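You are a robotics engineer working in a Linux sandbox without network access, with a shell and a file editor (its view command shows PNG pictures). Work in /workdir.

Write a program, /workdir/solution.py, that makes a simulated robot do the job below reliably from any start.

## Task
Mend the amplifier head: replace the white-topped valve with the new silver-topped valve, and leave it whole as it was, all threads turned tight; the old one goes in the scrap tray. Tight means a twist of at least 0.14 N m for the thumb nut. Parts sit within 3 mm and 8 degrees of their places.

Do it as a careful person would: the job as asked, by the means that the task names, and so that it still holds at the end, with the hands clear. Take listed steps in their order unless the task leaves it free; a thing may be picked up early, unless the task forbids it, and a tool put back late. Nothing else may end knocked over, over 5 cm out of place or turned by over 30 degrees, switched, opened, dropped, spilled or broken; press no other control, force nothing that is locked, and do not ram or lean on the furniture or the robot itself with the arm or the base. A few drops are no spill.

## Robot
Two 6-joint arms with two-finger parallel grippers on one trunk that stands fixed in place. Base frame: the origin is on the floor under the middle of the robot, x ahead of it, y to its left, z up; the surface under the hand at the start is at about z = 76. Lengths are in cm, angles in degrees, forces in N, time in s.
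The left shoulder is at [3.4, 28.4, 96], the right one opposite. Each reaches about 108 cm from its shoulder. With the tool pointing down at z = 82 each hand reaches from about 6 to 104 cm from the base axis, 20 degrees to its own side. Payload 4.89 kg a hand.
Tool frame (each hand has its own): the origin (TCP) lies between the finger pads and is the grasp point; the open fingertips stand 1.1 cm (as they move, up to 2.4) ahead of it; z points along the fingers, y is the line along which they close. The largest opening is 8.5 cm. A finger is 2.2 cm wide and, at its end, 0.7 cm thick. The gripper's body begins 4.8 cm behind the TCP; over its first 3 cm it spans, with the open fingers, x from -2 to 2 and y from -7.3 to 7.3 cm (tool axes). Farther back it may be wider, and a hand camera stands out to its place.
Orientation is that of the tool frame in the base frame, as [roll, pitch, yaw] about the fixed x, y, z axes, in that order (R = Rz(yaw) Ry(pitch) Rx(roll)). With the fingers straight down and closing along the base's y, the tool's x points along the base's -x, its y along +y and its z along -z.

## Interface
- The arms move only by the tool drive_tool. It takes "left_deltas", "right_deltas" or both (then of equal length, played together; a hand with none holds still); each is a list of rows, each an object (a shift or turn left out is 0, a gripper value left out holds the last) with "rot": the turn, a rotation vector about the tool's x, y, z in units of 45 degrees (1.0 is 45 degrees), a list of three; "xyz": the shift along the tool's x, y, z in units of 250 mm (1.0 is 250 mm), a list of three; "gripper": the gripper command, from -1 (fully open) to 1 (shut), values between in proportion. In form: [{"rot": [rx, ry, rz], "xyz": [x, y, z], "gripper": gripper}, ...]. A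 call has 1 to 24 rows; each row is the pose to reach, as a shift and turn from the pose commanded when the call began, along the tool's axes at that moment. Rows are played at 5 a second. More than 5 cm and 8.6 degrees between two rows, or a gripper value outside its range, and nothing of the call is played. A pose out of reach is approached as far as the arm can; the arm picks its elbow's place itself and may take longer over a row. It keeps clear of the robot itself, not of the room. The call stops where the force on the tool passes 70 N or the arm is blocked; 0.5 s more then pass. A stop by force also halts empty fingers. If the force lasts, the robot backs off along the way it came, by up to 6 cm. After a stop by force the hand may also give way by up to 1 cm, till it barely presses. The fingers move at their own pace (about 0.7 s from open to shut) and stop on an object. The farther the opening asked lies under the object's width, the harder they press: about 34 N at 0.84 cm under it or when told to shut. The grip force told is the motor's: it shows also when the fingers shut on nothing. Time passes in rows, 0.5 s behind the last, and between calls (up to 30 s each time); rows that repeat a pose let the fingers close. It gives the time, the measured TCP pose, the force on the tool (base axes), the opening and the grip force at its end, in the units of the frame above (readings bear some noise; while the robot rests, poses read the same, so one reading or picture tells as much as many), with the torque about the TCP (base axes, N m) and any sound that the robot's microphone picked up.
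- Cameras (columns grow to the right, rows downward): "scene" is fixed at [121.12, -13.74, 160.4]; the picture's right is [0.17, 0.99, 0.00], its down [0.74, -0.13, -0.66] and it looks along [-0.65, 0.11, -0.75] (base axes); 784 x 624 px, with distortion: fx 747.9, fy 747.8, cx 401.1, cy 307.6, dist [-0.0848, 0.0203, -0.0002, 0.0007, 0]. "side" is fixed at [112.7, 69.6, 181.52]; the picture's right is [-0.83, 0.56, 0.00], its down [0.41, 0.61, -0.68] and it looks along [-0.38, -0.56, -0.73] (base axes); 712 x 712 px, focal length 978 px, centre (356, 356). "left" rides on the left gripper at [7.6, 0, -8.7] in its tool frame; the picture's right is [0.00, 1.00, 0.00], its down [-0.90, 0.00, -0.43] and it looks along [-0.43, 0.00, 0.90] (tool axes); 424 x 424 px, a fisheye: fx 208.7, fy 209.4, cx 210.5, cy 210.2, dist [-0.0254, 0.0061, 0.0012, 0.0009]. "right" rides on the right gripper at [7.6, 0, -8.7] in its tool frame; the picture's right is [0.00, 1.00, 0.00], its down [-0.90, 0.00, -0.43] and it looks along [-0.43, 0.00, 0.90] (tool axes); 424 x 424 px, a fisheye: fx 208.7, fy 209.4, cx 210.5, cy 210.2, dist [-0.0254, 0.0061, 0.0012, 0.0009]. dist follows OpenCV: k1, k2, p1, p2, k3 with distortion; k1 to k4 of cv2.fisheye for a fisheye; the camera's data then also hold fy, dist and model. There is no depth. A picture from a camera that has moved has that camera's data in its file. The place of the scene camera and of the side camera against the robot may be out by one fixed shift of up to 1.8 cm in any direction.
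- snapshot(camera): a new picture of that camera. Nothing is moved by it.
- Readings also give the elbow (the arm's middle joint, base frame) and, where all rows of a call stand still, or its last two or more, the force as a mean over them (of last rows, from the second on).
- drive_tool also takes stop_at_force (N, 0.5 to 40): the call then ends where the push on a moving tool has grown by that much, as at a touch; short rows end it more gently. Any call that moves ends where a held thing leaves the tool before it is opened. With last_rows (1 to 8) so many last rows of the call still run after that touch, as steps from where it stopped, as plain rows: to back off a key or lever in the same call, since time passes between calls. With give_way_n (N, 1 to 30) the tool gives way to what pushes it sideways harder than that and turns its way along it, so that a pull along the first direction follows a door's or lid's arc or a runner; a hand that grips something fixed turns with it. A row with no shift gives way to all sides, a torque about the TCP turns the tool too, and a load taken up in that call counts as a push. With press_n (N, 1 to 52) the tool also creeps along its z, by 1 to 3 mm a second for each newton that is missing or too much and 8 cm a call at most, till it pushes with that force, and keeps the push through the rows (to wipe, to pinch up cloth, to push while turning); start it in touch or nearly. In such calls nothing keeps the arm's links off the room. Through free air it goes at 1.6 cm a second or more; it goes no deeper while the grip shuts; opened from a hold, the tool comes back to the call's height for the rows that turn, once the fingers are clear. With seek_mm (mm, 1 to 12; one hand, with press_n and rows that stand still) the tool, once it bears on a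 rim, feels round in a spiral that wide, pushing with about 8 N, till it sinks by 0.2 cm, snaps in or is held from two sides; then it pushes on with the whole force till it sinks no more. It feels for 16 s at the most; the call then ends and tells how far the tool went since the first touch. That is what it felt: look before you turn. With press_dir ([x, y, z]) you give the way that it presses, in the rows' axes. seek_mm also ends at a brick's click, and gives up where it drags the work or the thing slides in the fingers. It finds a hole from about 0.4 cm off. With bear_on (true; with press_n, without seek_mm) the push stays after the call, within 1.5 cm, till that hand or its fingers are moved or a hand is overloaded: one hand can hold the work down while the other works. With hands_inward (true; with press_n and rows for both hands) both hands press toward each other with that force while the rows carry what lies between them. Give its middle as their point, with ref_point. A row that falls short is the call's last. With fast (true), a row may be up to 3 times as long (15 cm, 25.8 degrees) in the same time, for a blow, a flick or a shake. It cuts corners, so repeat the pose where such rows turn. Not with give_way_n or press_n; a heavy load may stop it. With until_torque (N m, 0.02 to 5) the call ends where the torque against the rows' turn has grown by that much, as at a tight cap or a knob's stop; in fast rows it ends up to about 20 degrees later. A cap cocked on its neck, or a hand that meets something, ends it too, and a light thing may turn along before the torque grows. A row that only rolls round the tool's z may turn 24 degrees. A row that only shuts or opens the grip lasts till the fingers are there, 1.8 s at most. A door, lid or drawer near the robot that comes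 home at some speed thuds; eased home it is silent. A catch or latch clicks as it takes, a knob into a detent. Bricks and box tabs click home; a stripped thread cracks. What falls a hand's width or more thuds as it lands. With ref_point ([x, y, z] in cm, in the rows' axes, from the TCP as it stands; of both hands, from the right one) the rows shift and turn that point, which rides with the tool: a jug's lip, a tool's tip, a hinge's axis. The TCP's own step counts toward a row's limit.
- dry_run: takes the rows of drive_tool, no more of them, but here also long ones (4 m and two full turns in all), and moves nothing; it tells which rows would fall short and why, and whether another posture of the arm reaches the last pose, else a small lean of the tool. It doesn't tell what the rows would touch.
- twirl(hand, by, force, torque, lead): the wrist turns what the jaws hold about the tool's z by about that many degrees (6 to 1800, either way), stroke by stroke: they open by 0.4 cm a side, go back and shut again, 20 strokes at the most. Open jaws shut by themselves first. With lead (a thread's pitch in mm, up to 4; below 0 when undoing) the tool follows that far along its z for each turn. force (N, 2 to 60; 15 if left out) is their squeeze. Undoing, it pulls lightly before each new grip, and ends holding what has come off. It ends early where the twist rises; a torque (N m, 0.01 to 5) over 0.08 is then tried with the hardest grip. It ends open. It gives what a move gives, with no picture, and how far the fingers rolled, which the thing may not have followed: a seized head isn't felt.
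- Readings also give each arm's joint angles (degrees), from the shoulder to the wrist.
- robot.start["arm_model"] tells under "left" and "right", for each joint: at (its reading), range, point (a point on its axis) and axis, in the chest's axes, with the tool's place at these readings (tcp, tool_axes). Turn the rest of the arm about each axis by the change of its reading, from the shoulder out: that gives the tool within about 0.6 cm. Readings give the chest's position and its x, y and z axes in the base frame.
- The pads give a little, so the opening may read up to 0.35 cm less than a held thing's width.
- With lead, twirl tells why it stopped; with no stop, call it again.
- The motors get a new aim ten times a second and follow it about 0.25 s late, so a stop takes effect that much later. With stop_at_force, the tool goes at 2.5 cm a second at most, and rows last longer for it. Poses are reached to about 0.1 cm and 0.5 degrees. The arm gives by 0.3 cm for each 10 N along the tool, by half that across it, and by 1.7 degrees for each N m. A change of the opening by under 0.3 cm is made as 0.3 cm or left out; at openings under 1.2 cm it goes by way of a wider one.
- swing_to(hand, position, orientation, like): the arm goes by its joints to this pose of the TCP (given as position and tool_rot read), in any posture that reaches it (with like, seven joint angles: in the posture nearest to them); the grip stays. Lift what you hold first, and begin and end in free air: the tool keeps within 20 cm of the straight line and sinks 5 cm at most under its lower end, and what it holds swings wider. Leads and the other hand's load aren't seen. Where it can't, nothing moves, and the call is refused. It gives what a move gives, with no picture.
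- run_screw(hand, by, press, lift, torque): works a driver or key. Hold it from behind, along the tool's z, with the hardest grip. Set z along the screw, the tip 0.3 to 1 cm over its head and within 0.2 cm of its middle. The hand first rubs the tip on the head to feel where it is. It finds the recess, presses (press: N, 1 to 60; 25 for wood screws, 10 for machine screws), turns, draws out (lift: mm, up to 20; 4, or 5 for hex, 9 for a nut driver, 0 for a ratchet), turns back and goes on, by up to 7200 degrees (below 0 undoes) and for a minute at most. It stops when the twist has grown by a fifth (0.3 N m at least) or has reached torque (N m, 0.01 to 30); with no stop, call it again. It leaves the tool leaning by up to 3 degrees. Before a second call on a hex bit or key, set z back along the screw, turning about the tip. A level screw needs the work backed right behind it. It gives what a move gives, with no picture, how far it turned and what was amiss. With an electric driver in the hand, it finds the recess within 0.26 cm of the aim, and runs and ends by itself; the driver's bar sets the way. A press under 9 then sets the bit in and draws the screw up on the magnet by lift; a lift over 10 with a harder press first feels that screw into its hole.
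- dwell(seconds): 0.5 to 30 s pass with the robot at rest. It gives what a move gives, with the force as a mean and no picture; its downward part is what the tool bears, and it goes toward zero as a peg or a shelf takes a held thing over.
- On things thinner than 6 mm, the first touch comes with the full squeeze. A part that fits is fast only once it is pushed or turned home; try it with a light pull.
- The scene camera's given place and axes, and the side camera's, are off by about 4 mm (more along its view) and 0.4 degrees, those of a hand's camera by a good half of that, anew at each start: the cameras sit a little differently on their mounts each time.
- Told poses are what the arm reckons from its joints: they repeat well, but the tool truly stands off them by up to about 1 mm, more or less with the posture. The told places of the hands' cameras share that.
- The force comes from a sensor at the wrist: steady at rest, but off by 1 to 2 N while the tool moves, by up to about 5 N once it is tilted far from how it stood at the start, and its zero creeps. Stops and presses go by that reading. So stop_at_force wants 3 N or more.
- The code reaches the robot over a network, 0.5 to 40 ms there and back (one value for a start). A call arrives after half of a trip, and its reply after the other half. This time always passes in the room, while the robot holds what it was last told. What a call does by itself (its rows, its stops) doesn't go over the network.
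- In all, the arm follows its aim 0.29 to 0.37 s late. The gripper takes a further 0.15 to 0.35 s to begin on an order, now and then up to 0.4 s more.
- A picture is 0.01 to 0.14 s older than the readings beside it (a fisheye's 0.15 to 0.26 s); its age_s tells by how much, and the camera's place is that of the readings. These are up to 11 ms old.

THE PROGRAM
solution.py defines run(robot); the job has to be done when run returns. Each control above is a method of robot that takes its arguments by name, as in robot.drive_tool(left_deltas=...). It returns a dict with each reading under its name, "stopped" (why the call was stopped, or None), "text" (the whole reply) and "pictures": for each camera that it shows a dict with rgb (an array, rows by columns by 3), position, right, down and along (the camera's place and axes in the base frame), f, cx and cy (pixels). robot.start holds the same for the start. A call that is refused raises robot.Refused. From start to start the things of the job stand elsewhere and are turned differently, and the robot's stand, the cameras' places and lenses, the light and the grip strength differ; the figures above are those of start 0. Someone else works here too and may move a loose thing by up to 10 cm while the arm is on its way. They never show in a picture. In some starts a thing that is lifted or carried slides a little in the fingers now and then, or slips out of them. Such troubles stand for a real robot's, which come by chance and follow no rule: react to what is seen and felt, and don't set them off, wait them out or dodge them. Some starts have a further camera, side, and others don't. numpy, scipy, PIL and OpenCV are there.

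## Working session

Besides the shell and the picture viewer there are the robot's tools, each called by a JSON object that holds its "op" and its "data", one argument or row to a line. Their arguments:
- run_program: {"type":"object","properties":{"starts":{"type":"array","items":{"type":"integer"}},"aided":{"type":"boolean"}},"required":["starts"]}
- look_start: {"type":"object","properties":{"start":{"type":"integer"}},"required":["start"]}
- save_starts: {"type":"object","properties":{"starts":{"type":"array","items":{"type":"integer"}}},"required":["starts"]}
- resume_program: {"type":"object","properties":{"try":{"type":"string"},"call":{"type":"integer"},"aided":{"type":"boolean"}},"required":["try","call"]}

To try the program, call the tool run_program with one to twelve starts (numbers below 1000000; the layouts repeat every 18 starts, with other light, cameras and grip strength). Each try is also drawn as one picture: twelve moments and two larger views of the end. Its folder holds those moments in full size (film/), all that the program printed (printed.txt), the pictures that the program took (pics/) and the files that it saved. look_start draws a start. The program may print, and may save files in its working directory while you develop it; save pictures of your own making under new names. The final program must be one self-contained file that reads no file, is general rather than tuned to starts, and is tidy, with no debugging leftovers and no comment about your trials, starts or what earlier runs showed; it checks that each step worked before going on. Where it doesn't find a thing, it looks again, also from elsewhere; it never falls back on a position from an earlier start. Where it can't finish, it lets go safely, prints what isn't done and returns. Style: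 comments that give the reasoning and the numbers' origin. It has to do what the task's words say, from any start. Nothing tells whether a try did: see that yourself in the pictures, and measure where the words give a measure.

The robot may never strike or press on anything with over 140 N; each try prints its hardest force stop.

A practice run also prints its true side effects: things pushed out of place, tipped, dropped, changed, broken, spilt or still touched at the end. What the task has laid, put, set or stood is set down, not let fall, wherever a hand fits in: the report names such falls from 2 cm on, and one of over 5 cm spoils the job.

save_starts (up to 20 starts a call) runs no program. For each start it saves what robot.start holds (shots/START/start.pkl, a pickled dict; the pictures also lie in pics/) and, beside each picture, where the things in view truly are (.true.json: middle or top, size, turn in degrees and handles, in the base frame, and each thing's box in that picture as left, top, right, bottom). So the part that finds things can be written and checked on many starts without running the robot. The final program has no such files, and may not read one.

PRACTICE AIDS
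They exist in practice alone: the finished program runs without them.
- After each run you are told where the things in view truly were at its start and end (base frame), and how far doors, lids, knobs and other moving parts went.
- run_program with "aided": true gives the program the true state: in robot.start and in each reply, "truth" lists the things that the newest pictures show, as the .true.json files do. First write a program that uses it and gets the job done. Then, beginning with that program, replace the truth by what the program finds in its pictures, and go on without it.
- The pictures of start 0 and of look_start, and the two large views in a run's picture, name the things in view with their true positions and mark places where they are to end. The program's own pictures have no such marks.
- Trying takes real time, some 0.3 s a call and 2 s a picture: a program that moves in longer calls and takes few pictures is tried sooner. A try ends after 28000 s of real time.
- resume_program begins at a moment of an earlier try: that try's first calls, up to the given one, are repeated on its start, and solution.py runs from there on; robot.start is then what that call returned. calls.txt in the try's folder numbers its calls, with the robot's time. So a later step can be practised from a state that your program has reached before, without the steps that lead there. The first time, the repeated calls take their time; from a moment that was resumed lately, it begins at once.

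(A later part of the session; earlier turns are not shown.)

```bash
cd /workdir; cat src/p2_vision.py
```

```text
# -------------------------------------------------------------------------------------- vision

class View:
    """A picture of a hand camera, with the camera's pose and lens."""

    def __init__(self, picture):
        self.picture = picture
        self.position = np.array(picture['position'], float)
        self.axes = np.array([picture['right'], picture['down'], picture['along']], float).T
        smooth = cv2.GaussianBlur(picture['rgb'].astype(np.float32), (0, 0), 0.6)     # takes out the grain
        # Exposure differs from picture to picture: scale it so that the bench's wood has a chroma of 100.
        hue, chroma, _ = tints(smooth[::4, ::4].copy())
        wood = chroma[(np.abs(hue - 25) < 10) & (chroma > 40)]
        self.rgb = smooth * 100 / (np.percentile(wood, 70) if wood.size > 100 else 100)

    def mounted(self, error):
        """This view with its told pose corrected: a shift and a turn (degrees) in the camera's axes."""
        view = copy.copy(self)
        view.position = self.position + self.axes @ error[:3]
        view.axes = self.axes @ Rotation.from_rotvec(error[3:], degrees=True).as_matrix()
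        return view

    def angles(self, points):
        """Fisheye picture coordinates of points, in focal lengths from the centre."""
        x, y, z = np.moveaxis((np.asarray(points, float) - self.position) @ self.axes, -1, 0)
        r = np.hypot(x, y) + 1e-9
        theta = np.arctan2(r, z)
        scale = theta * np.polyval([*self.picture['dist'][::-1], 1.0], theta ** 2) / r
        return x * scale, y * scale

    def sees(self, points):
        """Whether points lie in the picture and clear of the open gripper that fills its foot."""
        a, b = self.angles(points)
        between_fingers = (np.abs(a) < 0.27) & (b < 0.55)
        return (np.maximum(np.abs(a), np.abs(b)) < 0.99) & (np.hypot(a, b) < 1.08) & ((b < 0.13) | between_fingers)

    def colours(self, points):
        """The colours at a two-dimensional array of points."""
        a, b = self.angles(points)
        p = self.picture
        return cv2.remap(self.rgb, (p['cx'] + p['f'] * a).astype(np.float32),
                         (p['cy'] + p['fy'] * b).astype(np.float32), cv2.INTER_CUBIC).clip(0, None)

    def cast(self, points, z):
        """Where the sight lines through points meet the level plane at z."""
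        rays = points - self.position
        return self.position + rays * ((z - self.position[2]) / np.minimum(rays[..., 2:], -1e-3))


class Patch:
    """A square of a level plane, cut into cells: rows run along x, columns along y."""

    def __init__(self, centre, half, cell):
        self.centre, self.cell, self.n = np.asarray(centre, float), cell, int(np.ceil(half / cell))
        steps = np.arange(-self.n, self.n + 1) * cell
        x, y = np.meshgrid(steps, steps, indexing='ij')
        self.points = self.centre + np.dstack([x, y, np.zeros_like(x)])

    def point(self, row, column):
        return self.centre + np.array([row - self.n, column - self.n, 0.0]) * self.cell

    def index(self, points):
        """The rows and the columns of the cells under points."""
        return tuple(np.round((points - self.centre)[:, :2] / self.cell + self.n).astype(int).clip(0, 2 * self.n).T)

    def cover(self, parts, view=None):
        """The cells that convex parts hide from a view, or without one that they stand over."""
        size = 2 * self.n + 1
        mask = np.zeros((3 * size, 3 * size), np.uint8)                # drawn finer, for true edges
        for part in parts:
            flat = part if view is None else view.cast(part, self.centre[2])
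            cells = np.clip((flat - self.centre)[:, 1::-1] / self.cell + self.n, -2000, 2000)
            cv2.fillConvexPoly(mask, cv2.convexHull(np.round(3 * cells + 1).astype(np.int32)), 255)
        return cv2.resize(mask, (size, size), interpolation=cv2.INTER_AREA).astype(np.float32) / 255


def ramp(value, no, yes):
    """-1 at no, 1 at yes and in proportion between."""
    return np.clip(2 * (value - no) / (yes - no) - 1, -1, 1)


def tints(rgb):
    """Hue (degrees, -180 to 180), chroma (largest less smallest channel) and value (the largest)."""
    hue, _, value = np.moveaxis(cv2.cvtColor(rgb, cv2.COLOR_RGB2HSV), -1, 0)
    return wrap(hue), np.ptp(rgb, axis=-1), value


# Each colour test gives -1 (no) to 1 (yes). Its limits lie between these typical colours:
#            bench   deck   tray   holder  brass   floor, cork   cage, valve
#   hue        25      3     52      45    32-45       30
#   chroma   70-120   90    150      80    40-150     30-55      under 20
#   value     130    120    210     210    60-220      70         30-100

def is_red(rgb):
    hue, chroma, _ = tints(rgb)
    return np.minimum(ramp(np.abs(hue), 16, 9), ramp(chroma, 20, 40))


def is_yellow(rgb):
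    hue, chroma, _ = tints(rgb)
    return np.minimum(ramp(np.abs(hue - 55), 21, 14), ramp(chroma, 45, 70))


def is_pale(rgb):
    hue, chroma, value = tints(rgb)
    return np.minimum.reduce([ramp(np.abs(hue - 55), 25, 19), ramp(chroma / (value + 1), 0.72, 0.6),
                              ramp(value, 90, 130)])


def is_grey(rgb):
    _, chroma, value = tints(rgb)
    return np.minimum(ramp(chroma, 60, 20), np.maximum(ramp(value, 170, 130), ramp(chroma, 30, 15)))


def is_brass(rgb):
    """Dull brass is only a little yellower than wood, whose hue is 18 + value / 17, give or take 2."""
    hue, chroma, value = tints(rgb)
    return np.minimum.reduce([ramp(hue - 18 - value / 17, 2, 6), ramp(hue, 73, 65), ramp(chroma / (value + 15), 0.3, 0.5)])


def is_bench(rgb):
    hue, chroma, _ = tints(rgb)
    return np.minimum(ramp(np.abs(hue - 25), 14, 10), ramp(chroma, 56, 70))


def in_sight(view, patch, hidden):
    """1 over a patch, but 0 where the gripper or one of the known things is in the way."""
    parts = [part for thing in hidden for part in thing.parts()]
    return view.sees(patch.points) * (1 - patch.cover(parts, view))


def evidence(view, patch, colour, hidden=()):
    """A colour test over a patch; 0 where there is no telling."""
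    return (colour(view.colours(patch.points)) * in_sight(view, patch, hidden)).astype(np.float32)


def vertex(before, peak, after):
    """Where the parabola through three even samples peaks, in steps from the middle one."""
    return float(np.clip((before - after) / (2 * min(before - 2 * peak + after, -1e-9)), -0.5, 0.5))


def match_outline(view, guess, colour, reach, turns, cell, hidden):
    """Slide and turn a thing's outline till it has the colour just inside and none just outside."""
    face = np.vstack(guess.face())
    centre = at_height(guess.place, guess.face()[0][:, 2].mean())
    outline = view.cast(face, centre[2]) - centre
    rim_width = 3.5 * cell
    stencil = Patch(centre, np.hypot(outline[:, 0], outline[:, 1]).max() + 2.5 * rim_width, cell)
    slack = int(np.ceil(reach / cell))
    picture = evidence(view, Patch(centre, (stencil.n + slack - 0.5) * cell, cell), colour, hidden)
    rims = []
    for change in turns:
        mask = stencil.cover(replace(guess, yaw=guess.yaw + change).face(), view)
        rim = cv2.GaussianBlur(mask, (0, 0), 0.8) - cv2.GaussianBlur(mask, (0, 0), rim_width / cell)
        rims.append(rim / np.abs(rim).sum())
    scores = np.array([cv2.matchTemplate(picture, rim, cv2.TM_CCORR) for rim in rims])
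    best = np.unravel_index(scores.argmax(), scores.shape)
    fine = np.array(best, float)
    for axis, i in enumerate(best):
        if 0 < i < scores.shape[axis] - 1:
            fine[axis] += vertex(*(scores[best[:axis] + (i + k,) + best[axis + 1:]] for k in (-1, 0, 1)))
    shift = np.array([fine[1] - slack, fine[2] - slack, 0.0]) * cell
    change = np.interp(fine[0], np.arange(len(turns)), turns)
    # A thing that is partly hidden is judged by the rest, if that is most of it.
    shown = (np.abs(rims[best[0]]) * in_sight(view, Patch(centre + shift, (stencil.n - 0.5) * cell, cell), hidden)).sum()
    return Thing(guess.shape, guess.place + shift, guess.yaw + change, float(scores[best] / max(shown, 0.7)))


def fit(view, guess, colour, reach=3.0, hidden=()):
    """The thing that lies within reach of a guess, turned any way: first roughly, then finely."""
    period = guess.shape.period
    rough = match_outline(view, guess, colour, reach, np.arange(0, max(period, 1), 7.5), 0.2, hidden)
    fine = match_outline(view, rough, colour, 0.6, np.arange(-8, 9, 2) if period else [0], 0.08, hidden)
    if fine.shape.holes:                                 # the one most nearly under the camera
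        middle, radius = min(((fine.point(local), radius) for local, radius in fine.shape.holes),
                             key=lambda hole: gap(hole[0], view.position))
        fine = replace(fine, place=fine.place + fit_disc(view, middle, radius, 0.4)[0] - middle)
    return replace(fine, score=rough.score)              # the rough score depends less on the sharpness


def search(view, shape, colour, around, half, hidden=(), floor=TABLE, most=6):
    """Fits of a shape at the spots of a patch that show most of its colour, the best first."""
    face = shape.face or shape.parts
    width, length = sorted(np.ptp(np.vstack(face), axis=0)[:2])
    patch = Patch(at_height(around, floor + face[0][:, 2].mean()), half, 0.3)
    share = cv2.GaussianBlur(evidence(view, patch, colour, hidden).clip(0, 1), (0, 0), width / 3 / patch.cell)
    # Taking off a wider blur keeps spots of the thing's size and drops large areas such as the floor.
    spots = share - cv2.GaussianBlur(share, (0, 0), length / 2 / patch.cell)
    peaks = np.argwhere((spots == ndimage.maximum_filter(spots, int(length / patch.cell))) & (spots > 0.05))
    peaks = sorted(peaks, key=lambda peak: -spots[tuple(peak)])[:most]
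    fits = [fit(view, Thing(shape, at_height(patch.point(*peak), floor)), colour, length / 2.5, hidden) for peak in peaks]
    return sorted(fits, key=lambda thing: -thing.score)


def find_deck(view):
    """The middle of the largest red area at the height of the amp's deck, or None."""
    patch = Patch([65.0, 0.0, DECK_TOP], 45, 0.5)        # all that the hands can reach
    red = evidence(view, patch, is_red) > 0
    labels, count = ndimage.label(ndimage.binary_closing(red, iterations=3))
    if not count:
        return None
    largest = labels == 1 + np.bincount(labels.ravel())[1:].argmax()
    if largest.sum() * patch.cell ** 2 < 40:             # a seventh of the deck; more than any red tool
        return None
    return patch.point(*cv2.minAreaRect(np.argwhere(largest).astype(np.float32))[0])


def fit_disc(view, guess, radius, reach):
    """The middle of a level disc near guess, and the colour step that shows all round its edge."""
    a = np.linspace(0, 2 * np.pi, 48, endpoint=False)
    spokes = np.c_[np.cos(a), np.sin(a), np.zeros(a.size)]
    centre = np.asarray(guess, float)
    for half, cell in ((reach, 0.08), (0.1, 0.015)):
        centres = Patch(centre, half, cell).points.reshape(-1, 1, 3)
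        inner, outer = (view.colours(centres + spokes * (radius + d)) for d in (-0.07, 0.07))
        # The root keeps a few strong edges from outweighing a weak but whole circle.
        steps = np.sqrt(np.linalg.norm(inner - outer, axis=-1) / (inner + outer + 10).sum(axis=-1))
        best = steps.mean(axis=1).argmax()
        centre = centres[best, 0]
    return centre, float(np.percentile(steps[best], 30) ** 2)


def find_nut_pair(view, around):
    """The tops of the two nuts on the cage, known by their distance apart; None if not seen."""
    nuts = [nut for nut in search(view, NUT, is_brass, around, 14, floor=CAGE_TOP, most=10) if nut.score > 0.7]
    pairs = [(a, b) for a, b in itertools.combinations(nuts, 2) if abs(gap(a.place, b.place) - 2 * STUD_OFFSET) < 0.7]
    if not pairs:
        return None
    best = max(pairs, key=lambda pair: pair[0].score + pair[1].score)
    return sorted((at_height(nut.place, NUT_TOP) for nut in best), key=lambda top: top[1])


def solve_mount(views, nuts):
    """The camera's mount error and the nuts' places that make the views of the nuts agree.

    A turn of the wrist takes the camera's error round with it while the nuts stay, and that tells
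    the two apart. None if the nuts are seen too seldom or the views do not come to agree.
    """
    sightings = []
    for view in views:
        for i, nut in enumerate(nuts):
            if view.sees(nut + lathe((NUT_RADIUS + 0.5, 0.0))).all():
                centre, step = fit_disc(view, nut, NUT_RADIUS, 0.9)
                if step > 0.03:
                    sightings.append((view, i, np.array(view.angles(centre))))

    def misses(x):
        tops = x[6:].reshape(2, 3)
        return np.array([(np.array(view.mounted(x[:6]).angles(tops[i])) - seen) * np.linalg.norm(tops[i] - view.position)
                         for view, i, seen in sightings])

    def residuals(x):
        tops = x[6:].reshape(2, 3)
        # Each by its likely size: a sighting 0.02 cm (far-off ones count for less); the mount and
        # the told heights as the task gives them.
        scaled = misses(x).ravel() / 0.02
        return np.r_[scaled / (1 + (scaled / 3) ** 2) ** 0.25, x[:6] / [0.25, 0.25, 0.45, 0.25, 0.25, 0.25],
                     (tops[:, 2].mean() - NUT_TOP) / 0.1, (tops[0, 2] - tops[1, 2]) / 0.03,
                     (gap(*tops) - 2 * STUD_OFFSET) / 0.02]

    if len(sightings) < 5 or len({i for _, i, _ in sightings}) < 2:
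        return None
    x = optimize.least_squares(residuals, np.r_[np.zeros(6), np.ravel(nuts)]).x
    return (x[:6], x[6:].reshape(2, 3)) if np.median(np.linalg.norm(misses(x), axis=1)) < 0.08 else None


def top_end_first(view, valve):
    """A lying valve with its yaw toward its top, or with no score if it is some other dark rod.

    The glass is 1.5 to 2.5 times as light as the black base; a tool's handle is even within a quarter.
    """
    def lightness(yaw, start, end):
        along, across = np.meshgrid(np.linspace(start, end, 6), np.linspace(-0.8, 0.8, 9))
        skin = along[..., None] * heading(yaw) + across[..., None] * heading(yaw + 90)
        return np.median(view.colours(valve.place + UP * (BASE_RADIUS + 1.0) + skin).min(axis=-1))

    step, yaw = max((lightness(yaw, 0.0, 1.9) / (lightness(yaw, -2.1, -1.4) + 1), yaw) for yaw in (valve.yaw, valve.yaw + 180))
    return replace(valve, yaw=yaw, score=valve.score if step > 1.3 else 0.0)


WHITE = 80.0              # a white dome reaches 160 or more, a silvered one under 40


def whiteness(view, valve):
    """The brightness that most of a valve's dome reaches; a silvered one is dark but for its glints."""
    spot = [3.0, 0.0, BASE_RADIUS + 1.1] if valve.shape is LYING_VALVE else [0.0, 0.0, VALVE_LENGTH - 0.5]
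    dome = view.colours(Patch(valve.point(spot), 0.5, 0.1).points)
    return float(np.percentile(dome.min(axis=-1), 30))


def filled_area(view, tray):
    """How much of a tray's floor (cm2) is covered by something that is not yellow."""
    patch = Patch(at_height(tray.place, TRAY_FLOOR + BASE_RADIUS), 9.0, 0.2)
    inside = patch.cover([tray.point(block(TRAY_LENGTH - 2.0, TRAY_WIDTH - 2.0, 0.0, 0.0))])
    return float((inside * (evidence(view, patch, is_yellow) < 0)).sum() * patch.cell ** 2)
```

```bash
cd /workdir; cat src/p3_hand.py; cat src/p4_scene.py
```

```text
# ---------------------------------------------------------------------------------------- hands

WIDE_OPEN = 8.5
TRAVEL_HEIGHT = STUD_TOP + 5.0        # the fingertips, 2.4 cm under the TCP, clear the highest thing
PAD = 0.7                             # a thing is gripped this far up from the fingertips


def fingertip(opening):
    """How far the fingertips stand ahead of the TCP; they swing forward as they close."""
    return float(np.interp(opening, [2.2, 3.2, 6.0, WIDE_OPEN], [2.35, 2.29, 1.84, 1.05]))


@cache
def gripper_balls(opening):
    """The gripper as balls in the tool frame: rows of x, y, z and radius."""
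    balls = [(7.6, 0, -8.7, 2.5), (4, 0, -9.5, 2.5)]                             # camera and bracket
    balls += [(0, 0, z, 4.5) for z in (-10, -14, -18)]                           # body and flange
    for side in (-1, 1):
        inner = opening / 2
        balls += [(x, side * (inner + 0.35), fingertip(opening) - 0.35 - back, 0.35)
                  for x in (-0.75, 0, 0.75) for back in (0, 0.7, 1.4)]           # fingertips
        balls += [(0, side * (inner + 0.7), fingertip(opening) - 3.3, 1.1),      # fingers and their links
                  (0, side * (inner + 1.3), fingertip(opening) - 5.0, 1.6),
                  (0, side * 5.3, -6.8, 2.0), (0, side * 2.0, -6.8, 2.0)]
    return np.array(balls, float)


def clearance(centres, radii, things):
    """The least distance from a set of balls to any of the things; leading axes are kept."""
    least = np.full(centres.shape[:-2], np.inf)
    for thing in things:
        least = np.minimum(least, (thing.distance(centres) - radii).min(axis=-1))
    return least


class Hand:
    """One arm with its gripper and camera."""

    # From robot.start['arm_model']: upper arm plus forearm less a little, as a straight elbow
    # follows badly; the wrist's three links; the last joint's range less a little.
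    STRETCH, WRIST_ASIDE, WRIST_LINK, WRIST_TO_TCP, ROLL_RANGE = 80.7, 13.4, 10.0, 24.2, 165.0

    def __init__(self, robot, name):
        self.robot, self.name = robot, name
        self.side = 1 if name == 'left' else -1
        self.base = np.add(robot.start['chest position'], robot.start['arm_model'][name]['point'][0])
        self.rest = Pose(np.array([48.0, 45.0 * self.side, TABLE + 34]))        # out of the other's way
        self.mount = np.zeros(6)      # its camera's error
        self.studs = None             # the right and the left nut's top, as this arm reckons them
        self.held_width = None
        self.heard = ''               # all sounds so far
        self.read(robot.start)
        self.resume()

    @property
    def stud(self):
        """Where the stud on this hand's side comes out of the cage."""
        return at_height(self.studs[int(self.side > 0)], CAGE_TOP)

    # ---- what the arm can do

    def wrist(self, pose):
        """For a pose: the bearing of the arm, the wrist's two joints, and the last joint's angle."""
        axes = pose.axes
        second = pose.place - self.WRIST_TO_TCP * axes[:, 2]
        aside = np.arcsin(min(1.0, self.WRIST_ASIDE / gap(second, self.base)))
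        arm = bearing(second - self.base) + self.side * np.degrees(aside)
        link = np.cross(axes[:, 2], heading(arm + 90))
        link /= np.linalg.norm(link)
        roll = pose.yaw - arm
        roll += wrap(bearing(-link @ axes) - roll)
        return arm, second - self.WRIST_LINK * link, second, roll

    def overreach(self, pose):
        arm, first, _, _ = self.wrist(pose)
        return np.hypot((first - self.base) @ heading(arm), first[2] - self.base[2]) - self.STRETCH

    def reaches(self, pose, spare=0.0):
        _, first, _, roll = self.wrist(pose)
        return (self.overreach(pose) < -spare and abs(roll) < self.ROLL_RANGE - 5 * spare
                and first[2] > TABLE + 10)           # the joint's housing stays off the bench

    def unwound(self, pose):
        """The same pose, with the yaw that lies within the wrist's range."""
        arm = self.wrist(pose)[0]
        return replace(pose, yaw=arm + wrap(pose.yaw - arm))

    def drawn_in(self, pose):
        """The pose, brought nearer to the shoulder if it is out of reach."""
        while self.overreach(pose) > 0:
            pose = pose.shifted(0.5 * heading(bearing(self.base - pose.place)))
        return pose

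    def balls(self, pose, opening):
        """Centres and radii of balls that fill gripper and wrist at a pose."""
        balls = gripper_balls(opening)
        _, first, second, _ = self.wrist(pose)
        return np.vstack([first, second, pose.place + balls[:, :3] @ pose.axes.T]), np.r_[7.0, 7.0, balls[:, 3]]

    # ---- readings

    def read(self, reply):
        self.reply = reply
        self.place = np.array(reply[f'{self.name}_position'], float)
        self.axes = Rotation.from_euler('xyz', reply[f'{self.name}_tool_rot'], degrees=True).as_matrix()
        self.width = reply[f'{self.name}_width']
        self.heard += f' {reply.get("heard") or ""}'
        return reply

    def resume(self):
        """Go on from where the tool is. Rows count from the last aim, which a stop leaves about here."""
        self.aim = self.place, self.axes
        joints = self.reply[f'{self.name}_joint angles']
        wound = self.side * (joints[-1] - joints[0])         # the two arms mirror each other
        yaw = wound + wrap(bearing(self.axes[:, 1]) - 90 - wound)
        lean = np.degrees(np.arctan2(-self.axes[:, 2] @ heading(yaw), -self.axes[2, 2]))
        self.pose = Pose(self.place, yaw, lean)

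    def look(self):
        self.play([self.pose] * 2)                   # the picture is up to 0.26 s old: be at rest
        picture = self.robot.snapshot(camera=self.name)['pictures'][self.name]
        return View(picture).mounted(self.mount)

    # ---- moves

    def play(self, poses, opening=None, **options):
        """One call of drive_tool. Returns why it was stopped, or None."""
        place, axes = self.aim
        rows = [{'xyz': ((pose.place - place) @ axes / 25).tolist(),
                 'rot': (Rotation.from_matrix(axes.T @ pose.axes).as_rotvec(degrees=True) / 45).tolist()}
                for pose in poses]
        if opening is not None:
            rows = [dict(row, gripper=1 - 2 * opening / WIDE_OPEN) for row in rows]
        reply = self.read(self.robot.drive_tool(**{f'{self.name}_deltas': rows}, **options))
        dbg_call(self, poses, opening, options) #dbg
        fell_short = 'out of reach' in reply['text']
        if reply['stopped'] or fell_short or 'press_n' in options or np.linalg.norm(self.place - poses[-1].place) > 0.4:
            self.resume()
        else:
            self.pose, self.aim = poses[-1], (poses[-1].place, poses[-1].axes)
        if self.held_width and (self.width < self.held_width - 0.7 or 'left the tool' in (reply['stopped'] or '')):
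            dbg_lost(self) #dbg
            raise Lost('it has slipped out of the fingers')
        if fell_short:
            raise Trouble(f'the {self.name} hand does not reach far enough')
        return reply['stopped']

    def line(self, start, goal, step, roll_step=7.0):
        """Evenly spaced poses; a row may go 5 cm and 8.6 degrees."""
        swing = np.hypot((goal.yaw - start.yaw) / roll_step, (goal.lean - start.lean) / 7.0)
        count = int(np.ceil(max(np.linalg.norm(goal.place - start.place) / step, swing, 1)))
        return [start.toward(goal, k / count) for k in range(1, count + 1)]

    def follow(self, poses, opening=None, **options):
        for k in range(0, len(poses), 24):
            stopped = self.play(poses[k:k + 24], opening, **options)
            if stopped:
                return stopped
        return None

    def glide(self, poses, opening=None):
        """A move through free air."""
        stopped = self.follow(poses, opening)
        if stopped:
            raise Trouble(f'the {self.name} hand was stopped: {stopped}')

    def move(self, goal, opening=None, step=2.0):
        self.glide(self.line(self.pose, goal, step), opening)

    def travel(self, goal, opening=WIDE_OPEN, height=TRAVEL_HEIGHT):
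        """Take the empty hand up to a safe height, across, and down to the goal."""
        start, over = (pose.at(max(pose.place[2], height)) for pose in (self.pose, goal))
        if start.place[2] > self.pose.place[2] + 0.3:
            self.move(self.drawn_in(start), step=4.0)
        across = [self.drawn_in(pose) for pose in self.line(self.pose, over, 4.0)]
        self.glide(across + self.line(across[-1], goal, 3.0), opening)

    def feel(self, goal, force=4.0, step=0.2):
        """A slow straight move that ends at a touch. Returns whether there was one."""
        return self.follow(self.line(self.pose, goal, step), stop_at_force=force) is not None

    def true_up(self):
        """Let the next rows count from the measured pose, to make up for the millimetre that the joints lag."""
        self.aim = self.place, self.axes

    def press(self, force, poses=None, **options):
        """Push straight down with a force, standing still or through poses."""
        return self.play(poses or [self.pose] * 4, press_n=force, press_dir=(-UP @ self.aim[1]).tolist(), **options)

    def open(self, opening):
        self.held_width = None
        self.play([self.pose] * 2, opening)

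    def grasp(self, width):
        """Shut the fingers on a thing that is about so wide."""
        self.play([self.pose] * 2, 0.0)
        if abs(self.width - width) > 0.5:
            raise Lost(f'the fingers closed to {self.width} cm, not on the thing')
        self.held_width = self.width

    def release(self, opening):
        """Let go and draw back along the fingers, slowly at first so as not to upset the thing."""
        self.open(opening)
        self.move(self.pose.back(2), step=0.5)
        self.move(self.drawn_in(self.pose.back(3)))

    def let_go(self):
        """End a grip that has failed. What is still between the fingers is first lowered till it rests."""
        if self.held_width:
            opening, self.held_width = min(self.held_width + 1.6, WIDE_OPEN), None
            self.play([self.pose] * 4)               # time for the fingers to shut on nothing
            if self.width > 0.5:
                self.feel(self.pose.at(TABLE + 1.0), step=0.5)
            self.release(opening)

    def twirl(self, by, **options):
        """Turn a nut along its thread. Returns why that ended (or '') and how far the fingers rolled."""
        self.held_width = None
        lead = THREAD_PITCH_MM if by > 0 else -THREAD_PITCH_MM
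        reply = self.read(self.robot.twirl(hand=self.name, by=by, lead=lead, **options))
        dbg_call(self, None, None, dict(options, by=by)) #dbg
        self.resume()
        return reply['stopped'] or '', abs(reply.get('fingers rolled', 0.0))


@dataclass(frozen=True, eq=False)
class Hold:
    """A way for a hand to grip a named thing where it lies."""
    hand: Hand
    name: str
    thing: Thing
    pose: Pose
    width: float

    @property
    def opening(self):
        return min(self.width + 1.6, WIDE_OPEN)

    def carried(self, points, pose):
        """Where points of the thing come to when the hand takes it to a pose."""
        return pose.place + (points - self.pose.place) @ self.pose.axes @ pose.axes.T

    def load(self, pose):
        return self.carried(self.thing.points, pose)

    def at(self, pose):
        """The same hold, taken to a pose with the same lean."""
        thing = replace(self.thing, place=self.carried(self.thing.place, pose), yaw=self.thing.yaw + pose.yaw - self.pose.yaw)
        return replace(self, thing=thing, pose=pose)

    def onto(self, spot, turned=0.0, tipped=0.0):
        """The pose that rests the thing on a spot, turned about the vertical and tipped about the pads' line."""
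        pose = Pose(spot, self.pose.yaw + turned, self.pose.lean + tipped)
        return self.hand.unwound(pose.shifted(spot - foot_of(self.load(pose))))


# ---------------------------------------------------------------------------- what is on the bench

@dataclass(frozen=True)
class Kind:
    """How a loose thing is known in a picture."""
    colour: object
    shapes: tuple         # the ways it can rest
    least: float          # the score that its outline must reach; a little under what true ones get


KINDS = {'new valve': Kind(is_grey, (LYING_VALVE, STANDING_VALVE), 0.45),
         'old valve': Kind(is_grey, (LYING_VALVE, STANDING_VALVE), 0.45),
         'right nut': Kind(is_brass, (NUT, NUT_ON_RIM), 0.65),
         'left nut': Kind(is_brass, (NUT, NUT_ON_RIM), 0.65),
         'cage': Kind(is_grey, (CAGE, CAGE_ON_SIDE, CAGE_ON_END, CAGE_ON_BACK), 0.4),
         'tray': Kind(is_yellow, (TRAY,), 0.5),
         'holder': Kind(is_pale, (HOLDER,), 0.5)}
BOXES = 'tray', 'holder'                  # low, and coloured like nothing else
SHELVES = 'chassis', 'right transformer', 'left transformer', 'cage'      # a thing may come to lie on these


class Scene:
    """The things on the bench, and the looking that finds them."""

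    def __init__(self, robot):
        self.hands = self.right, self.left = Hand(robot, 'right'), Hand(robot, 'left')
        self.things = {}          # by name, all whose place is known
        self.last_seen = {}       # where to look first for the others
        self.bench = Patch([65.0, 0.0, TABLE], 60, 0.5)
        self.bare = None          # the bench's cells that are free of clutter
        self.beyond_edge = []     # the floor, which is as dull as the grey things

    @property
    def amp(self):
        return self.things['chassis']

    def others(self, name, above=TABLE):
        """All but the named thing that stand higher than a level."""
        return [thing for other, thing in self.things.items() if other != name and thing.top > above + 0.15]

    def screens(self, name, floor):
        """The things that may hide the named one or be taken for it."""
        return [thing for thing in self.others(name, floor + 0.5) if thing.shape not in (TRAY, HOLDER)] + self.beyond_edge

    def floor_under(self, place):
        shelves = [self.things[name] for name in SHELVES if name in self.things]
        return max([TABLE] + [shelf.top for shelf in shelves if shelf.distance(at_height(place, shelf.top)) < 0.3])

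    def nearer_hand(self, place):
        return min(self.hands, key=lambda hand: gap(hand.base, place))

    def use(self, hand):
        """Get the other hand out of this one's way."""
        for other in self.hands:
            if other is not hand and gap(other.pose.place, other.rest.place) > 1:
                other.travel(other.rest)
        return hand

    def look_at(self, place, yaw=0.0, height=TABLE + 26, hand=None):
        """A view from over a place. It also keeps the places of tray and holder up to date."""
        hand = self.use(hand or self.nearer_hand(place))
        pose = Pose(at_height(place + 1.5 * heading(yaw), height))
        arm = hand.wrist(pose)[0]
        hand.travel(hand.drawn_in(replace(pose, yaw=arm + np.clip(wrap(yaw - arm), -150, 150))))
        view = hand.look()
        for name in BOXES if self.things else ():
            kind = KINDS[name]
            for box in search(view, kind.shapes[0], kind.colour, view.position, 25, self.screens(name, TABLE), most=2)[:1]:
                if box.score > kind.least and view.sees(box.points).all():
                    self.things[name] = box
        return view

    def away_from_amp(self, place):
        """The yaw that puts the camera on the side of a place where the amp hides least."""
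        x, y, _ = (place - self.amp.place) @ turn('z', self.amp.yaw)
        return self.amp.yaw + bearing([np.clip(x, -13, 13) - x, -y])

    # ---- at the start

    def survey(self):
        """Find the amp by its red deck and its nuts, learn each camera's error and map the bench."""
        nuts, views = self.find_nuts(), []
        for hand in self.hands:
            views += self.calibrate(hand, nuts)
            nuts = hand.studs
        seats = [self.cage_seat(hand) for hand in self.hands]
        seat = Thing(CAGE, (seats[0].place + seats[1].place) / 2, (seats[0].yaw + seats[1].yaw) / 2)
        self.things = {'chassis': Thing(CHASSIS, at_height(seat.place, TABLE), seat.yaw), 'cage': seat}
        for hand in self.hands:
            self.things[f'{hand.name} transformer'] = Thing(TRANSFORMER, seat.point([hand.side * 10.15, -1.3, 0]), seat.yaw)
            self.things[f'{hand.name} stud'] = Thing(STUD, at_height(hand.stud, DECK_TOP), seat.yaw)
            self.things[f'{hand.name} nut'] = Thing(NUT, hand.stud)
        for hand in self.hands[::-1]:
            for x, y, yaw in ((8, -12, -150), (26, 0, 0)):
                views.append(self.look_at(self.amp.point([x * hand.side, y, 0]), yaw * hand.side, hand=hand))
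        # Each view votes on the cells that it sees steeply, the more so the steeper.
        votes = sum(evidence(view, self.bench, is_bench, self.things.values()) * (1.2 - np.linalg.norm(
            (self.bench.points - view.position)[..., :2], axis=-1) / (view.position[2] - TABLE)).clip(0) for view in views)
        self.bare = ndimage.binary_closing(votes > 0)
        edge = np.percentile((self.bench.points[self.bare] - self.amp.place) @ heading(self.amp.yaw + 90), 99) + 0.7
        self.beyond_edge = [replace(self.amp, shape=Shape([block(140.0, 50.0, 0.0, 0.0, y=edge + 25.0)]))]
        dbg('edge', edge); dbg_map(self) #dbg
        self.last_seen = {'new valve': self.amp.point([26, 0, 0]), 'tray': self.amp.point([-26, 0, 0])}

    def find_nuts(self):
        for place in ((70, -8), (70, 20), (55, -30)):
            deck = find_deck(self.look_at(at_height(place, TABLE), height=TABLE + 32))
            for yaw, height in () if deck is None else ((0, 8), (-70, 6), (70, 6), (0, 12)):
                if nuts := find_nut_pair(self.look_at(deck, yaw, NUT_TOP + height, self.right), deck):
                    return nuts
        raise Trouble('the amplifier is not to be found')

    def calibrate(self, hand, nuts):
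        """Look at the nuts from just over the hand's own, as the arm's error changes with its posture."""
        over = Pose(nuts[self.hands.index(hand)] + UP * 3.4)
        views = [self.look_at(np.mean(nuts, axis=0), height=NUT_TOP + 8, hand=hand)]
        for turns in ((-135, -45, 45, 135), (90, 0, -90)):
            for turned in turns:
                hand.travel(hand.drawn_in(replace(over, yaw=hand.wrist(over)[0] + turned)), height=over.place[2])
                views.append(hand.look())
            if solved := solve_mount(views, nuts):
                hand.mount, hand.studs = solved
                dbg('mount', hand.name, hand.mount, hand.studs) #dbg
                return [view.mounted(hand.mount) for view in views]
        raise Trouble('the thumb nuts are not seen well enough')

    @staticmethod
    def cage_seat(hand):
        return Thing(CAGE, at_height(hand.studs.mean(axis=0), DECK_TOP), bearing(hand.studs[1] - hand.studs[0]))

    # ---- loose things

    def find(self, name):
        """Look for a loose thing where it last was, then all round the amp."""
        kind = KINDS[name]
        around = self.things.pop(name).place if name in self.things else self.last_seen[name]
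        ring = [self.amp.point([x, y, 0]) for x, y in ((0, 9), (0, -9), (20, 8), (-20, 8), (20, -12), (-20, -12),
                                                      (38, 0), (-36, 0), (0, -24))]
        for place in [around] + sorted(ring, key=lambda place: gap(place, around)):
            view = self.look_at(place, self.away_from_amp(place))
            floors = {TABLE} | {self.things[shelf].top for shelf in SHELVES if shelf in self.things}
            guesses = [guess for floor in floors for shape in kind.shapes
                       for guess in search(view, shape, kind.colour, view.position, 24, self.screens(name, floor), floor)
                       if guess.score > kind.least and abs(self.floor_under(guess.place) - floor) < 0.1]
            dbg('find', name, [(dbg_shape(g), g.place, g.yaw, g.score) for g in guesses]) #dbg
            guesses.sort(key=lambda guess: guess.score)
            while guesses:
                guess = guesses.pop()
                if thing := self.confirm(name, guess):
                    self.things[name] = thing
                    dbg_truth(name, thing) #dbg
                    return thing
                guesses = [other for other in guesses if gap(other.place, guess.place) > 3]
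        raise Trouble(f'the {name} is not to be found')

    def confirm(self, name, guess):
        """Look from two sides: only the right shape at the right height fits both views in one place."""
        kind, yaw = KINDS[name], self.away_from_amp(guess.place)
        views = [self.look_at(guess.place, yaw + turned, max(TRAVEL_HEIGHT, guess.top + 11)) for turned in (-45, 45)]
        found = []
        for shape in kind.shapes:
            rough = Thing(shape, guess.place)
            first, second = (self.sight(name, view, rough, 4.0) for view in views)
            twist = wrap(second.yaw - first.yaw, shape.period or 360)
            score = min(first.score, second.score)
            dbg('confirm', dbg_shape(first), [(f.place, f.yaw, f.score) for f in (first, second)]) #dbg
            if score > kind.least and gap(first.place, second.place) < 0.9 and abs(twist) < 15:
                found.append(Thing(shape, (first.place + second.place) / 2, first.yaw + twist / 2, score))
        # A dome alone is a weak sign, as it is also part of a lying valve.
        return max(found, key=lambda thing: (thing.shape is not STANDING_VALVE, thing.score), default=None)

    def sight(self, name, view, guess, reach):
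        """The named thing as one view shows it near a guess."""
        thing = fit(view, guess, KINDS[name].colour, reach, self.screens(name, guess.place[2]))
        if thing.shape is LYING_VALVE:
            thing = top_end_first(view, thing)
        if thing.shape in (LYING_VALVE, STANDING_VALVE):
            dbg('  whiteness', whiteness(view, thing)) #dbg
            if (whiteness(view, thing) > WHITE) != (name == 'old valve'):
                return replace(thing, score=0.0)
        return thing
```

```bash
cd /workdir; cat src/p5_handling.py; cat src/dbg.py
```

```text
# ------------------------------------------------------------------ taking things from here to there

LEANS = 0, 8, -8, 16, -16, 24, -24        # upright if it can be; a lean adds to the reach
SLANT = 45.0                              # half of the quarter turn that rights a thing


class Handling(Scene):
    """A goal is a function that gives, for a hold, the poses that would put its thing where it is wanted."""

    # ---- planning

    def leeway(self, hold, pose, spare=0.3):
        """How clear of other things the open hand comes to a pose, up to 1 cm; -1 if it can't work there."""
        hand = hold.hand
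        if not (hand.reaches(pose, spare) and hand.reaches(pose.back(6), spare)):
            return -1.0
        floor = hold.load(pose)[:, 2].min()
        centres, radii = hand.balls(pose, hold.opening)
        if (centres[:, 2] - radii).min() < floor + 0.1 or not hand.reaches(self.lifted(hold, pose), spare):
            return -1.0
        approach = np.arange(0, 7, 2)[:, None, None] * pose.axes[:, 2]
        return min(1.0, clearance(centres - approach, radii, self.others(hold.name, floor)).min())

    def lifted(self, hold, pose):
        """The pose at the least height to which hand and load can come down and still be clear."""
        centres, radii = hold.hand.balls(pose, hold.width)
        load = hold.load(pose)
        centres, radii = np.vstack([centres, load]), np.r_[radii, np.zeros(len(load))]
        # From over the highest thing down to just over the clutter, which is up to 3 cm high.
        rises = np.arange(STUD_TOP + 1.0, TABLE + 3.5, -0.5) - (centres[:, 2] - radii).min()
        clear = clearance(centres + rises[:, None, None] * UP, radii, self.others(hold.name)) > 0.9
        return pose.shifted(UP * rises[max(np.cumprod(clear).sum() - 1, 0)])

    def route(self, hold, start, goal):
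        """The poses from over start to over goal, straight or round the amp, whichever keeps the load lower."""
        hand, across = hold.hand, heading(self.amp.yaw + 90)
        best, least = None, np.inf
        for aside, toll in ((None, 0.0), (-8.5, 2.0), (8.5, 2.5)):
            corners = [] if aside is None else [
                pose.shifted(across * (aside - (foot_of(hold.load(pose)) - self.amp.place) @ across)) for pose in (start, goal)]
            stops = [start, *corners, goal]
            way = [start] + [pose for a, b in zip(stops, stops[1:]) for pose in hand.line(a, b, 1.5)]
            # Rise a step early and sink a step late, as the arm cuts corners; then smooth it to ramps.
            heights = ndimage.maximum_filter1d([self.lifted(hold, pose).place[2] for pose in way], 3)
            heights = (heights - 1.5 * np.abs(np.subtract.outer(range(len(way)), range(len(way))))).max(axis=1)
            way = [pose.at(height) for pose, height in zip(way, heights)]
            if heights.max() + toll < least and all(hand.reaches(pose) for pose in way):
                best, least = way, heights.max() + toll
        return best

    def holds(self, name, thing, leans, turns=None, spare=0.3):
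        """The holds that can be had on a thing: by lean, then by hand, then the roomiest and least twisted."""
        turns = turns or range(0, 360, min(thing.shape.period or 45, 180))
        for lean, hand in itertools.product(leans, sorted(self.hands, key=lambda hand: gap(hand.base, thing.place))):
            holds = [Hold(hand, name, thing, hand.unwound(
                Pose(thing.point([x, 0, z]), thing.yaw + turned, lean).back(fingertip(width) - PAD)), width)
                for x, z, width in thing.shape.grips for turned in turns]
            rated = [(self.leeway(hold, hold.pose, spare), hold) for hold in holds]
            rated.sort(key=lambda pair: (-pair[0], abs(hand.wrist(pair[1].pose)[3]) // 45))
            yield from (hold for leeway, hold in rated if leeway > spare / 2)

    def plan(self, holds, goal):
        """The first of the holds that leads to the goal, with the pose there; None if none does."""
        return next(((hold, pose) for hold in holds for pose in goal(hold) if self.route(hold, hold.pose, pose)), None)

    def roomiest(self, hold, poses):
        """Those of the poses that the hand can work at, the roomiest and least turned first."""
        rated = sorted(((self.leeway(hold, pose), pose) for pose in poses),
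                       key=lambda pair: (-pair[0], abs(pair[1].yaw - hold.pose.yaw)))
        return [pose for leeway, pose in rated if leeway > 0.15]

    def in_place_of(self, hold, target):
        """The poses that make the held thing lie like a target."""
        if hold.thing.shape is not target.shape:
            return []
        period = target.shape.period
        turns = target.yaw - hold.thing.yaw + np.arange(0, 360, period) if period else target.yaw - hold.pose.yaw + np.arange(0, 360, 45)
        return self.roomiest(hold, [hold.onto(target.place, turned) for turned in turns])

    def on_bench(self, near, tipped=0.0, suits=lambda thing: True):
        """The goal of a free spot near a place, but none between the amp and the bench's edge."""
        def goal(hold):
            taken = self.bench.cover([part for thing in self.others(hold.name) for part in thing.parts()]) > 0
            room = ndimage.distance_transform_edt(self.bare & ~taken) * self.bench.cell
            spots = self.bench.points[::3, ::3][room[::3, ::3] > 3.0]
            spots = spots[(spots - self.amp.place) @ heading(self.amp.yaw + 90) < 4.0]
            for spot in sorted(spots, key=lambda spot: gap(spot, near))[:250]:
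                for turned in sorted(range(-180, 180, 30), key=abs):
                    pose = hold.onto(spot, turned, tipped)
                    if (room[self.bench.index(hold.load(pose))].min() > 2.0 and self.leeway(hold, pose, 1.0) > 0.9
                            and suits(hold.at(pose).thing)):
                        yield pose
        return goal

    # ---- doing

    def take(self, hold, look=True):
        """Grip a thing. If it is loose it may have been moved, so look once more from just short of it."""
        hand, name, thing = self.use(hold.hand), hold.name, hold.thing
        hover = hold.pose.back(6)
        while clearance(*hand.balls(hover, WIDE_OPEN), self.others(name)) < 0.5:
            hover = hover.back(1)
        hand.travel(hover)
        if look:
            seen = fit(hand.look(), thing, KINDS[name].colour, 1.5, self.screens(name, thing.place[2]))
            twist = wrap(seen.yaw - thing.yaw, min(thing.shape.period, 180)) if thing.shape.period else 0.0
            dbg('take', name, thing.place, thing.yaw, '->', seen.place, seen.yaw, seen.score, hand.name, hold.pose.yaw, hold.pose.lean); dbg_truth(name, seen) #dbg
            if seen.score < KINDS[name].least - 0.05 or gap(seen.place, thing.place) > 1.2 or abs(twist) > 15:
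                raise Lost(f'the {name} is not where it was')
            hold = hold.at(Pose(seen.place + turn('z', twist) @ (hold.pose.place - thing.place),
                                hold.pose.yaw + twist, hold.pose.lean))
        hand.move(hold.pose.back(5), hold.opening)
        hand.open(hold.opening)
        hand.true_up()
        try:
            # A touch in the last half centimetre only means that it lies on a tray's floor or the like.
            if hand.feel(hold.pose, force=6.0, step=0.4) and np.linalg.norm(hand.place - hold.pose.place) > 0.5:
                raise Lost('the fingers met something on their way down')
            hand.grasp(hold.width)
        except Lost:
            hand.release(hold.opening)
            raise
        dbg_held(hold, 'grasp') #dbg
        return hold

    def carry(self, hold, goal):
        """Take the held thing to just over a goal, no higher than needed: if it slips, it then falls least."""
        hand = hold.hand
        self.things.pop(hold.name, None)
        way = self.route(hold, hand.pose, goal)
        if way is None:
            raise Trouble(f'there is no way to carry the {hold.name}')
        dbg('carry', hold.name, hand.name, hand.pose.place, '->', goal.place, goal.yaw, goal.lean, 'lowest max', max(hold.load(p)[:, 2].min() for p in way), len(way)) #dbg
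        hand.move(hand.pose.toward(way[0], min(1.0, 1.5 / max(way[0].place[2] - hand.pose.place[2], 1e-3))), step=0.4)
        hand.move(way[0])
        hand.glide(way[1:])
        dbg_held(hold, 'carried') #dbg

    def set_down(self, hold, pose):
        """Lower the held thing till it rests, at about a pose, and let go."""
        hand = hold.hand
        hand.move(pose.at(min(hand.pose.place[2], pose.place[2] + 3.5)))
        if not hand.feel(pose.shifted(-UP * 1.0), force=3.5):
            raise Trouble(f'there is nothing to set the {hold.name} on')
        dbg('set down', hand.place - pose.place) #dbg
        hand.release(hold.opening)
        self.last_seen[hold.name] = foot_of(hold.load(pose))
        if pose.lean == hold.pose.lean:              # one that was tipped has to be looked at anew
            self.things[hold.name] = hold.at(pose).thing

    def shift(self, hold, pose):
        self.carry(hold, pose)
        self.set_down(hold, pose)

    def set_aside(self, hold):
        """Put a thing that will not go in back on the bench, for a new grip."""
        pose = next(self.on_bench(hold.thing.place)(hold), None)
        if pose is None:
            raise Trouble(f'there is no room for the {hold.name}')
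        self.shift(hold, pose)

    def forget(self, name):
        """A thing is not where it was thought to be: free the hand, and look for it when it is next wanted."""
        if name in self.things:
            self.last_seen[name] = self.things.pop(name).place
        for hand in self.hands:
            if hand.held_width:
                self.last_seen[name] = hand.place
                hand.let_go()

    def bring(self, name, goal, put, leans=LEANS, seated=False):
        """Take a thing to a goal, where put(hold, pose) does the rest. Begin anew whenever it is lost."""
        for k in range(12):
            try:
                thing = self.things.get(name) or self.find(name)
                if move := self.plan(self.holds(name, thing, leans), goal):
                    hold = self.take(move[0], look=k > 0 or not seated)
                    self.carry(hold, move[1])
                    return put(hold, move[1])
                self.rearrange(name, goal, leans)
            except Lost as trouble:
                dbg('again', name, trouble) #dbg
                self.forget(name)
        raise Trouble(f'the {name} could not be put in its place')

    def rearrange(self, name, goal, leans):
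        """No hold leads to the goal: right the thing, or lay it where the next hold can be had."""
        thing = self.things[name]
        heads = thing.shape.heads

        def handy(laid):
            if heads:
                return any(self.holds(name, laid, [SLANT], heads, 1.5))
            return any(goal(hold) for hold in self.holds(name, laid, leans, spare=1.5))

        if thing.shape is NUT_ON_RIM:
            return self.tip_over(name)
        move = heads and self.plan(self.holds(name, thing, [SLANT], heads), self.on_bench(thing.place, -2 * SLANT))
        move = move or self.plan(self.holds(name, thing, LEANS), self.on_bench(thing.place, suits=handy))
        if not move:
            return self.make_room(name)
        return self.shift(self.take(move[0]), move[1])

    def tip_over(self, name):
        """Push a nut that stands on its rim over with the shut fingers, the way that has more room."""
        nut = self.things[name]
        hand = self.use(self.nearer_hand(nut.place))
        way = max((-1, 1), key=lambda way: min(thing.distance(nut.point([-3 * way, 0, 2])) for thing in self.others(name)))
        start = hand.unwound(Pose(nut.point([-2.0 * way, 0, 1.7 + fingertip(0)]), nut.yaw + 90))
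        hand.travel(start.shifted(UP * 2.0), 0.0)
        hand.feel(start)
        hand.feel(start.shifted(2.2 * way * heading(nut.yaw)))
        self.forget(name)

    def make_room(self, name):
        """No finger fits between a thing and the holder: slide the holder a little away."""
        thing, holder = self.things[name], self.things.get('holder')
        if holder is None or holder.distance(thing.points).min() > 2.0:
            raise Trouble(f'the {name} lies where the fingers do not fit')
        aside = heading(thing.yaw + 90)
        shift = 2.0 * aside * np.sign((holder.place - thing.place) @ aside)
        holds = [hold for hold in self.holds('holder', holder, [0]) if self.leeway(hold, hold.pose.shifted(shift)) > 0.15]
        if not holds:
            raise Trouble(f'the {name} lies where the fingers do not fit')
        hold = self.take(holds[0])
        hold.hand.feel(hold.pose.shifted(shift), force=8.0)
        self.things['holder'] = hold.at(hold.hand.pose).thing
        hold.hand.release(hold.opening)
        self.forget(name)

import time, traceback, pickle
np.set_printoptions(precision=2, suppress=True, linewidth=250, legacy='1.25')
_D = {'t': 0.0, 'n': 0, 'truth': [], 'log': None}
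def _f(x):
    if isinstance(x, (float, np.floating)): return f'{x:.2f}'
    if isinstance(x, (list, tuple)): return '(' + ' '.join(_f(y) for y in x) + ')'
    if isinstance(x, dict): return ' '.join(f'{k}={_f(v)}' for k, v in x.items())
    return str(x)
def dbg(*a, mark='*'):
    if _D['log'] is None: _D['log'] = open('log.txt', 'w')
    _D['log'].write(f"{mark}{_D['n']} [{_D['t']:.0f}] " + ' '.join(_f(x) for x in a) + '\n'); _D['log'].flush()
def dbg_start(robot):
    _D['robot'] = robot; _D['t0'] = time.time()
    for name in ('drive_tool', 'snapshot', 'twirl', 'dwell'):
        def wrapped(_g=getattr(robot, name), _name=name, **kw):
            r = _g(**kw); _D['n'] += 1
            _D['t'] = r.get('time_s', _D['t'])
            if _name == 'snapshot':
                _D['truth'] = r.get('truth', []); dbg('snap', kw['camera'], mark=' ')
            return r
        setattr(robot, name, wrapped)
def dbg_call(h, poses, opening, options):
    r = h.reply
    extra = {k: v for k, v in r.items() if k not in ('text', 'truth', 'pictures', 'time_s', 'stopped') and not k.startswith(('left_', 'right_', 'chest')) and 'allow a turn' not in k}
    goal = '' if poses is None else f'{len(poses)}x {poses[-1].place} {poses[-1].yaw:.0f} {poses[-1].lean:.0f} err {h.place - poses[-1].place}'
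    dbg(h.name[0], goal or h.place, f'o={opening} w={h.width} gf={r[h.name + "_grasp_force"]} f={r[h.name + "_contact_force"]} m={r[h.name + "_moment"][2]}', {k: v for k, v in options.items() if k != 'press_dir'}, extra, r['stopped'] or '', mark='!' if extra.get('heard') or (r['stopped'] and 'stop_at_force' not in options) or poses is None else ' ')
def dbg_truth(name, thing, hand=None):
    if hand is not None: hand.robot.snapshot(camera=hand.name)
    key = _key(name)
    t = [t for t in _D['truth'] if t['name'].startswith(key)]
    if hand is None and t: t = [min(t, key=lambda t: gap(t['centre'], thing.place))]
    dbg('  truth', name, thing.place, thing.yaw, [(np.array(x['centre']), x['yaw'], x['tilt']) for x in t])
def dbg_fail(): dbg(traceback.format_exc()[-1200:])
def dbg_end(job):
    dbg('END real', time.time() - _D['t0'])
def dbg_held(hold, tag):
    h = hold.hand
    if 'truth' not in _D['robot'].start: return
    _D['robot'].snapshot(camera=h.name)
    p = hold.load(h.pose); mid = (p.min(axis=0) + p.max(axis=0)) / 2
    t = [t for t in _D['truth'] if 'centre' in t and gap(t['centre'], mid) < 12 and t['name'].startswith(_key(hold.name))]
    if not t: return dbg('   held', tag, 'none', mark='+')
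    t = min(t, key=lambda t: np.linalg.norm(np.array(t['centre']) - mid))
    dbg('   held', tag, t['name'][:8], (np.array(t['centre']) - mid), f"w={h.width} yaw {t['yaw']:.0f} tilt {t['tilt']} hand {h.pose.yaw:.0f} {h.pose.lean:.0f}", mark='+')
def _key(name): return {'new valve': 'silver', 'old valve': 'white', 'cage': 'valve cage', 'tray': 'scrap tray', 'holder': 'valve holder'}.get(name, 'thumb nut')
def dbg_shape(t): return [k for k, v in globals().items() if v is t.shape][0]
def dbg_map(s):
    im = np.dstack([s.bare * 200] * 3).astype(np.uint8)
    im[..., 2] = np.maximum(im[..., 2], s.bench.cover([p for t in s.things.values() for p in t.parts()]) * 255)
    cv2.imwrite('map.png', cv2.resize(im[::-1, ::-1], None, fx=2, fy=2, interpolation=cv2.INTER_NEAREST))
    pickle.dump({'bare': s.bare, 'things': {k: (dbg_shape(t), t.place, t.yaw) for k, t in s.things.items()}, 'hands': [(h.mount, h.studs) for h in s.hands]}, open('state.pkl', 'wb'))
def dbg_lost(h):
    dbg('LOST', h.name, h.place, h.width)
    if 'truth' not in _D['robot'].start: return
    _D['robot'].dwell(seconds=2); _D['robot'].snapshot(camera='scene')
    dbg('  all', [(t['name'][:8], np.array(t['centre']), t['yaw'], t['tilt']) for t in _D['truth'] if t['name'].startswith(('silver', 'white', 'valve c', 'thumb'))])
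```

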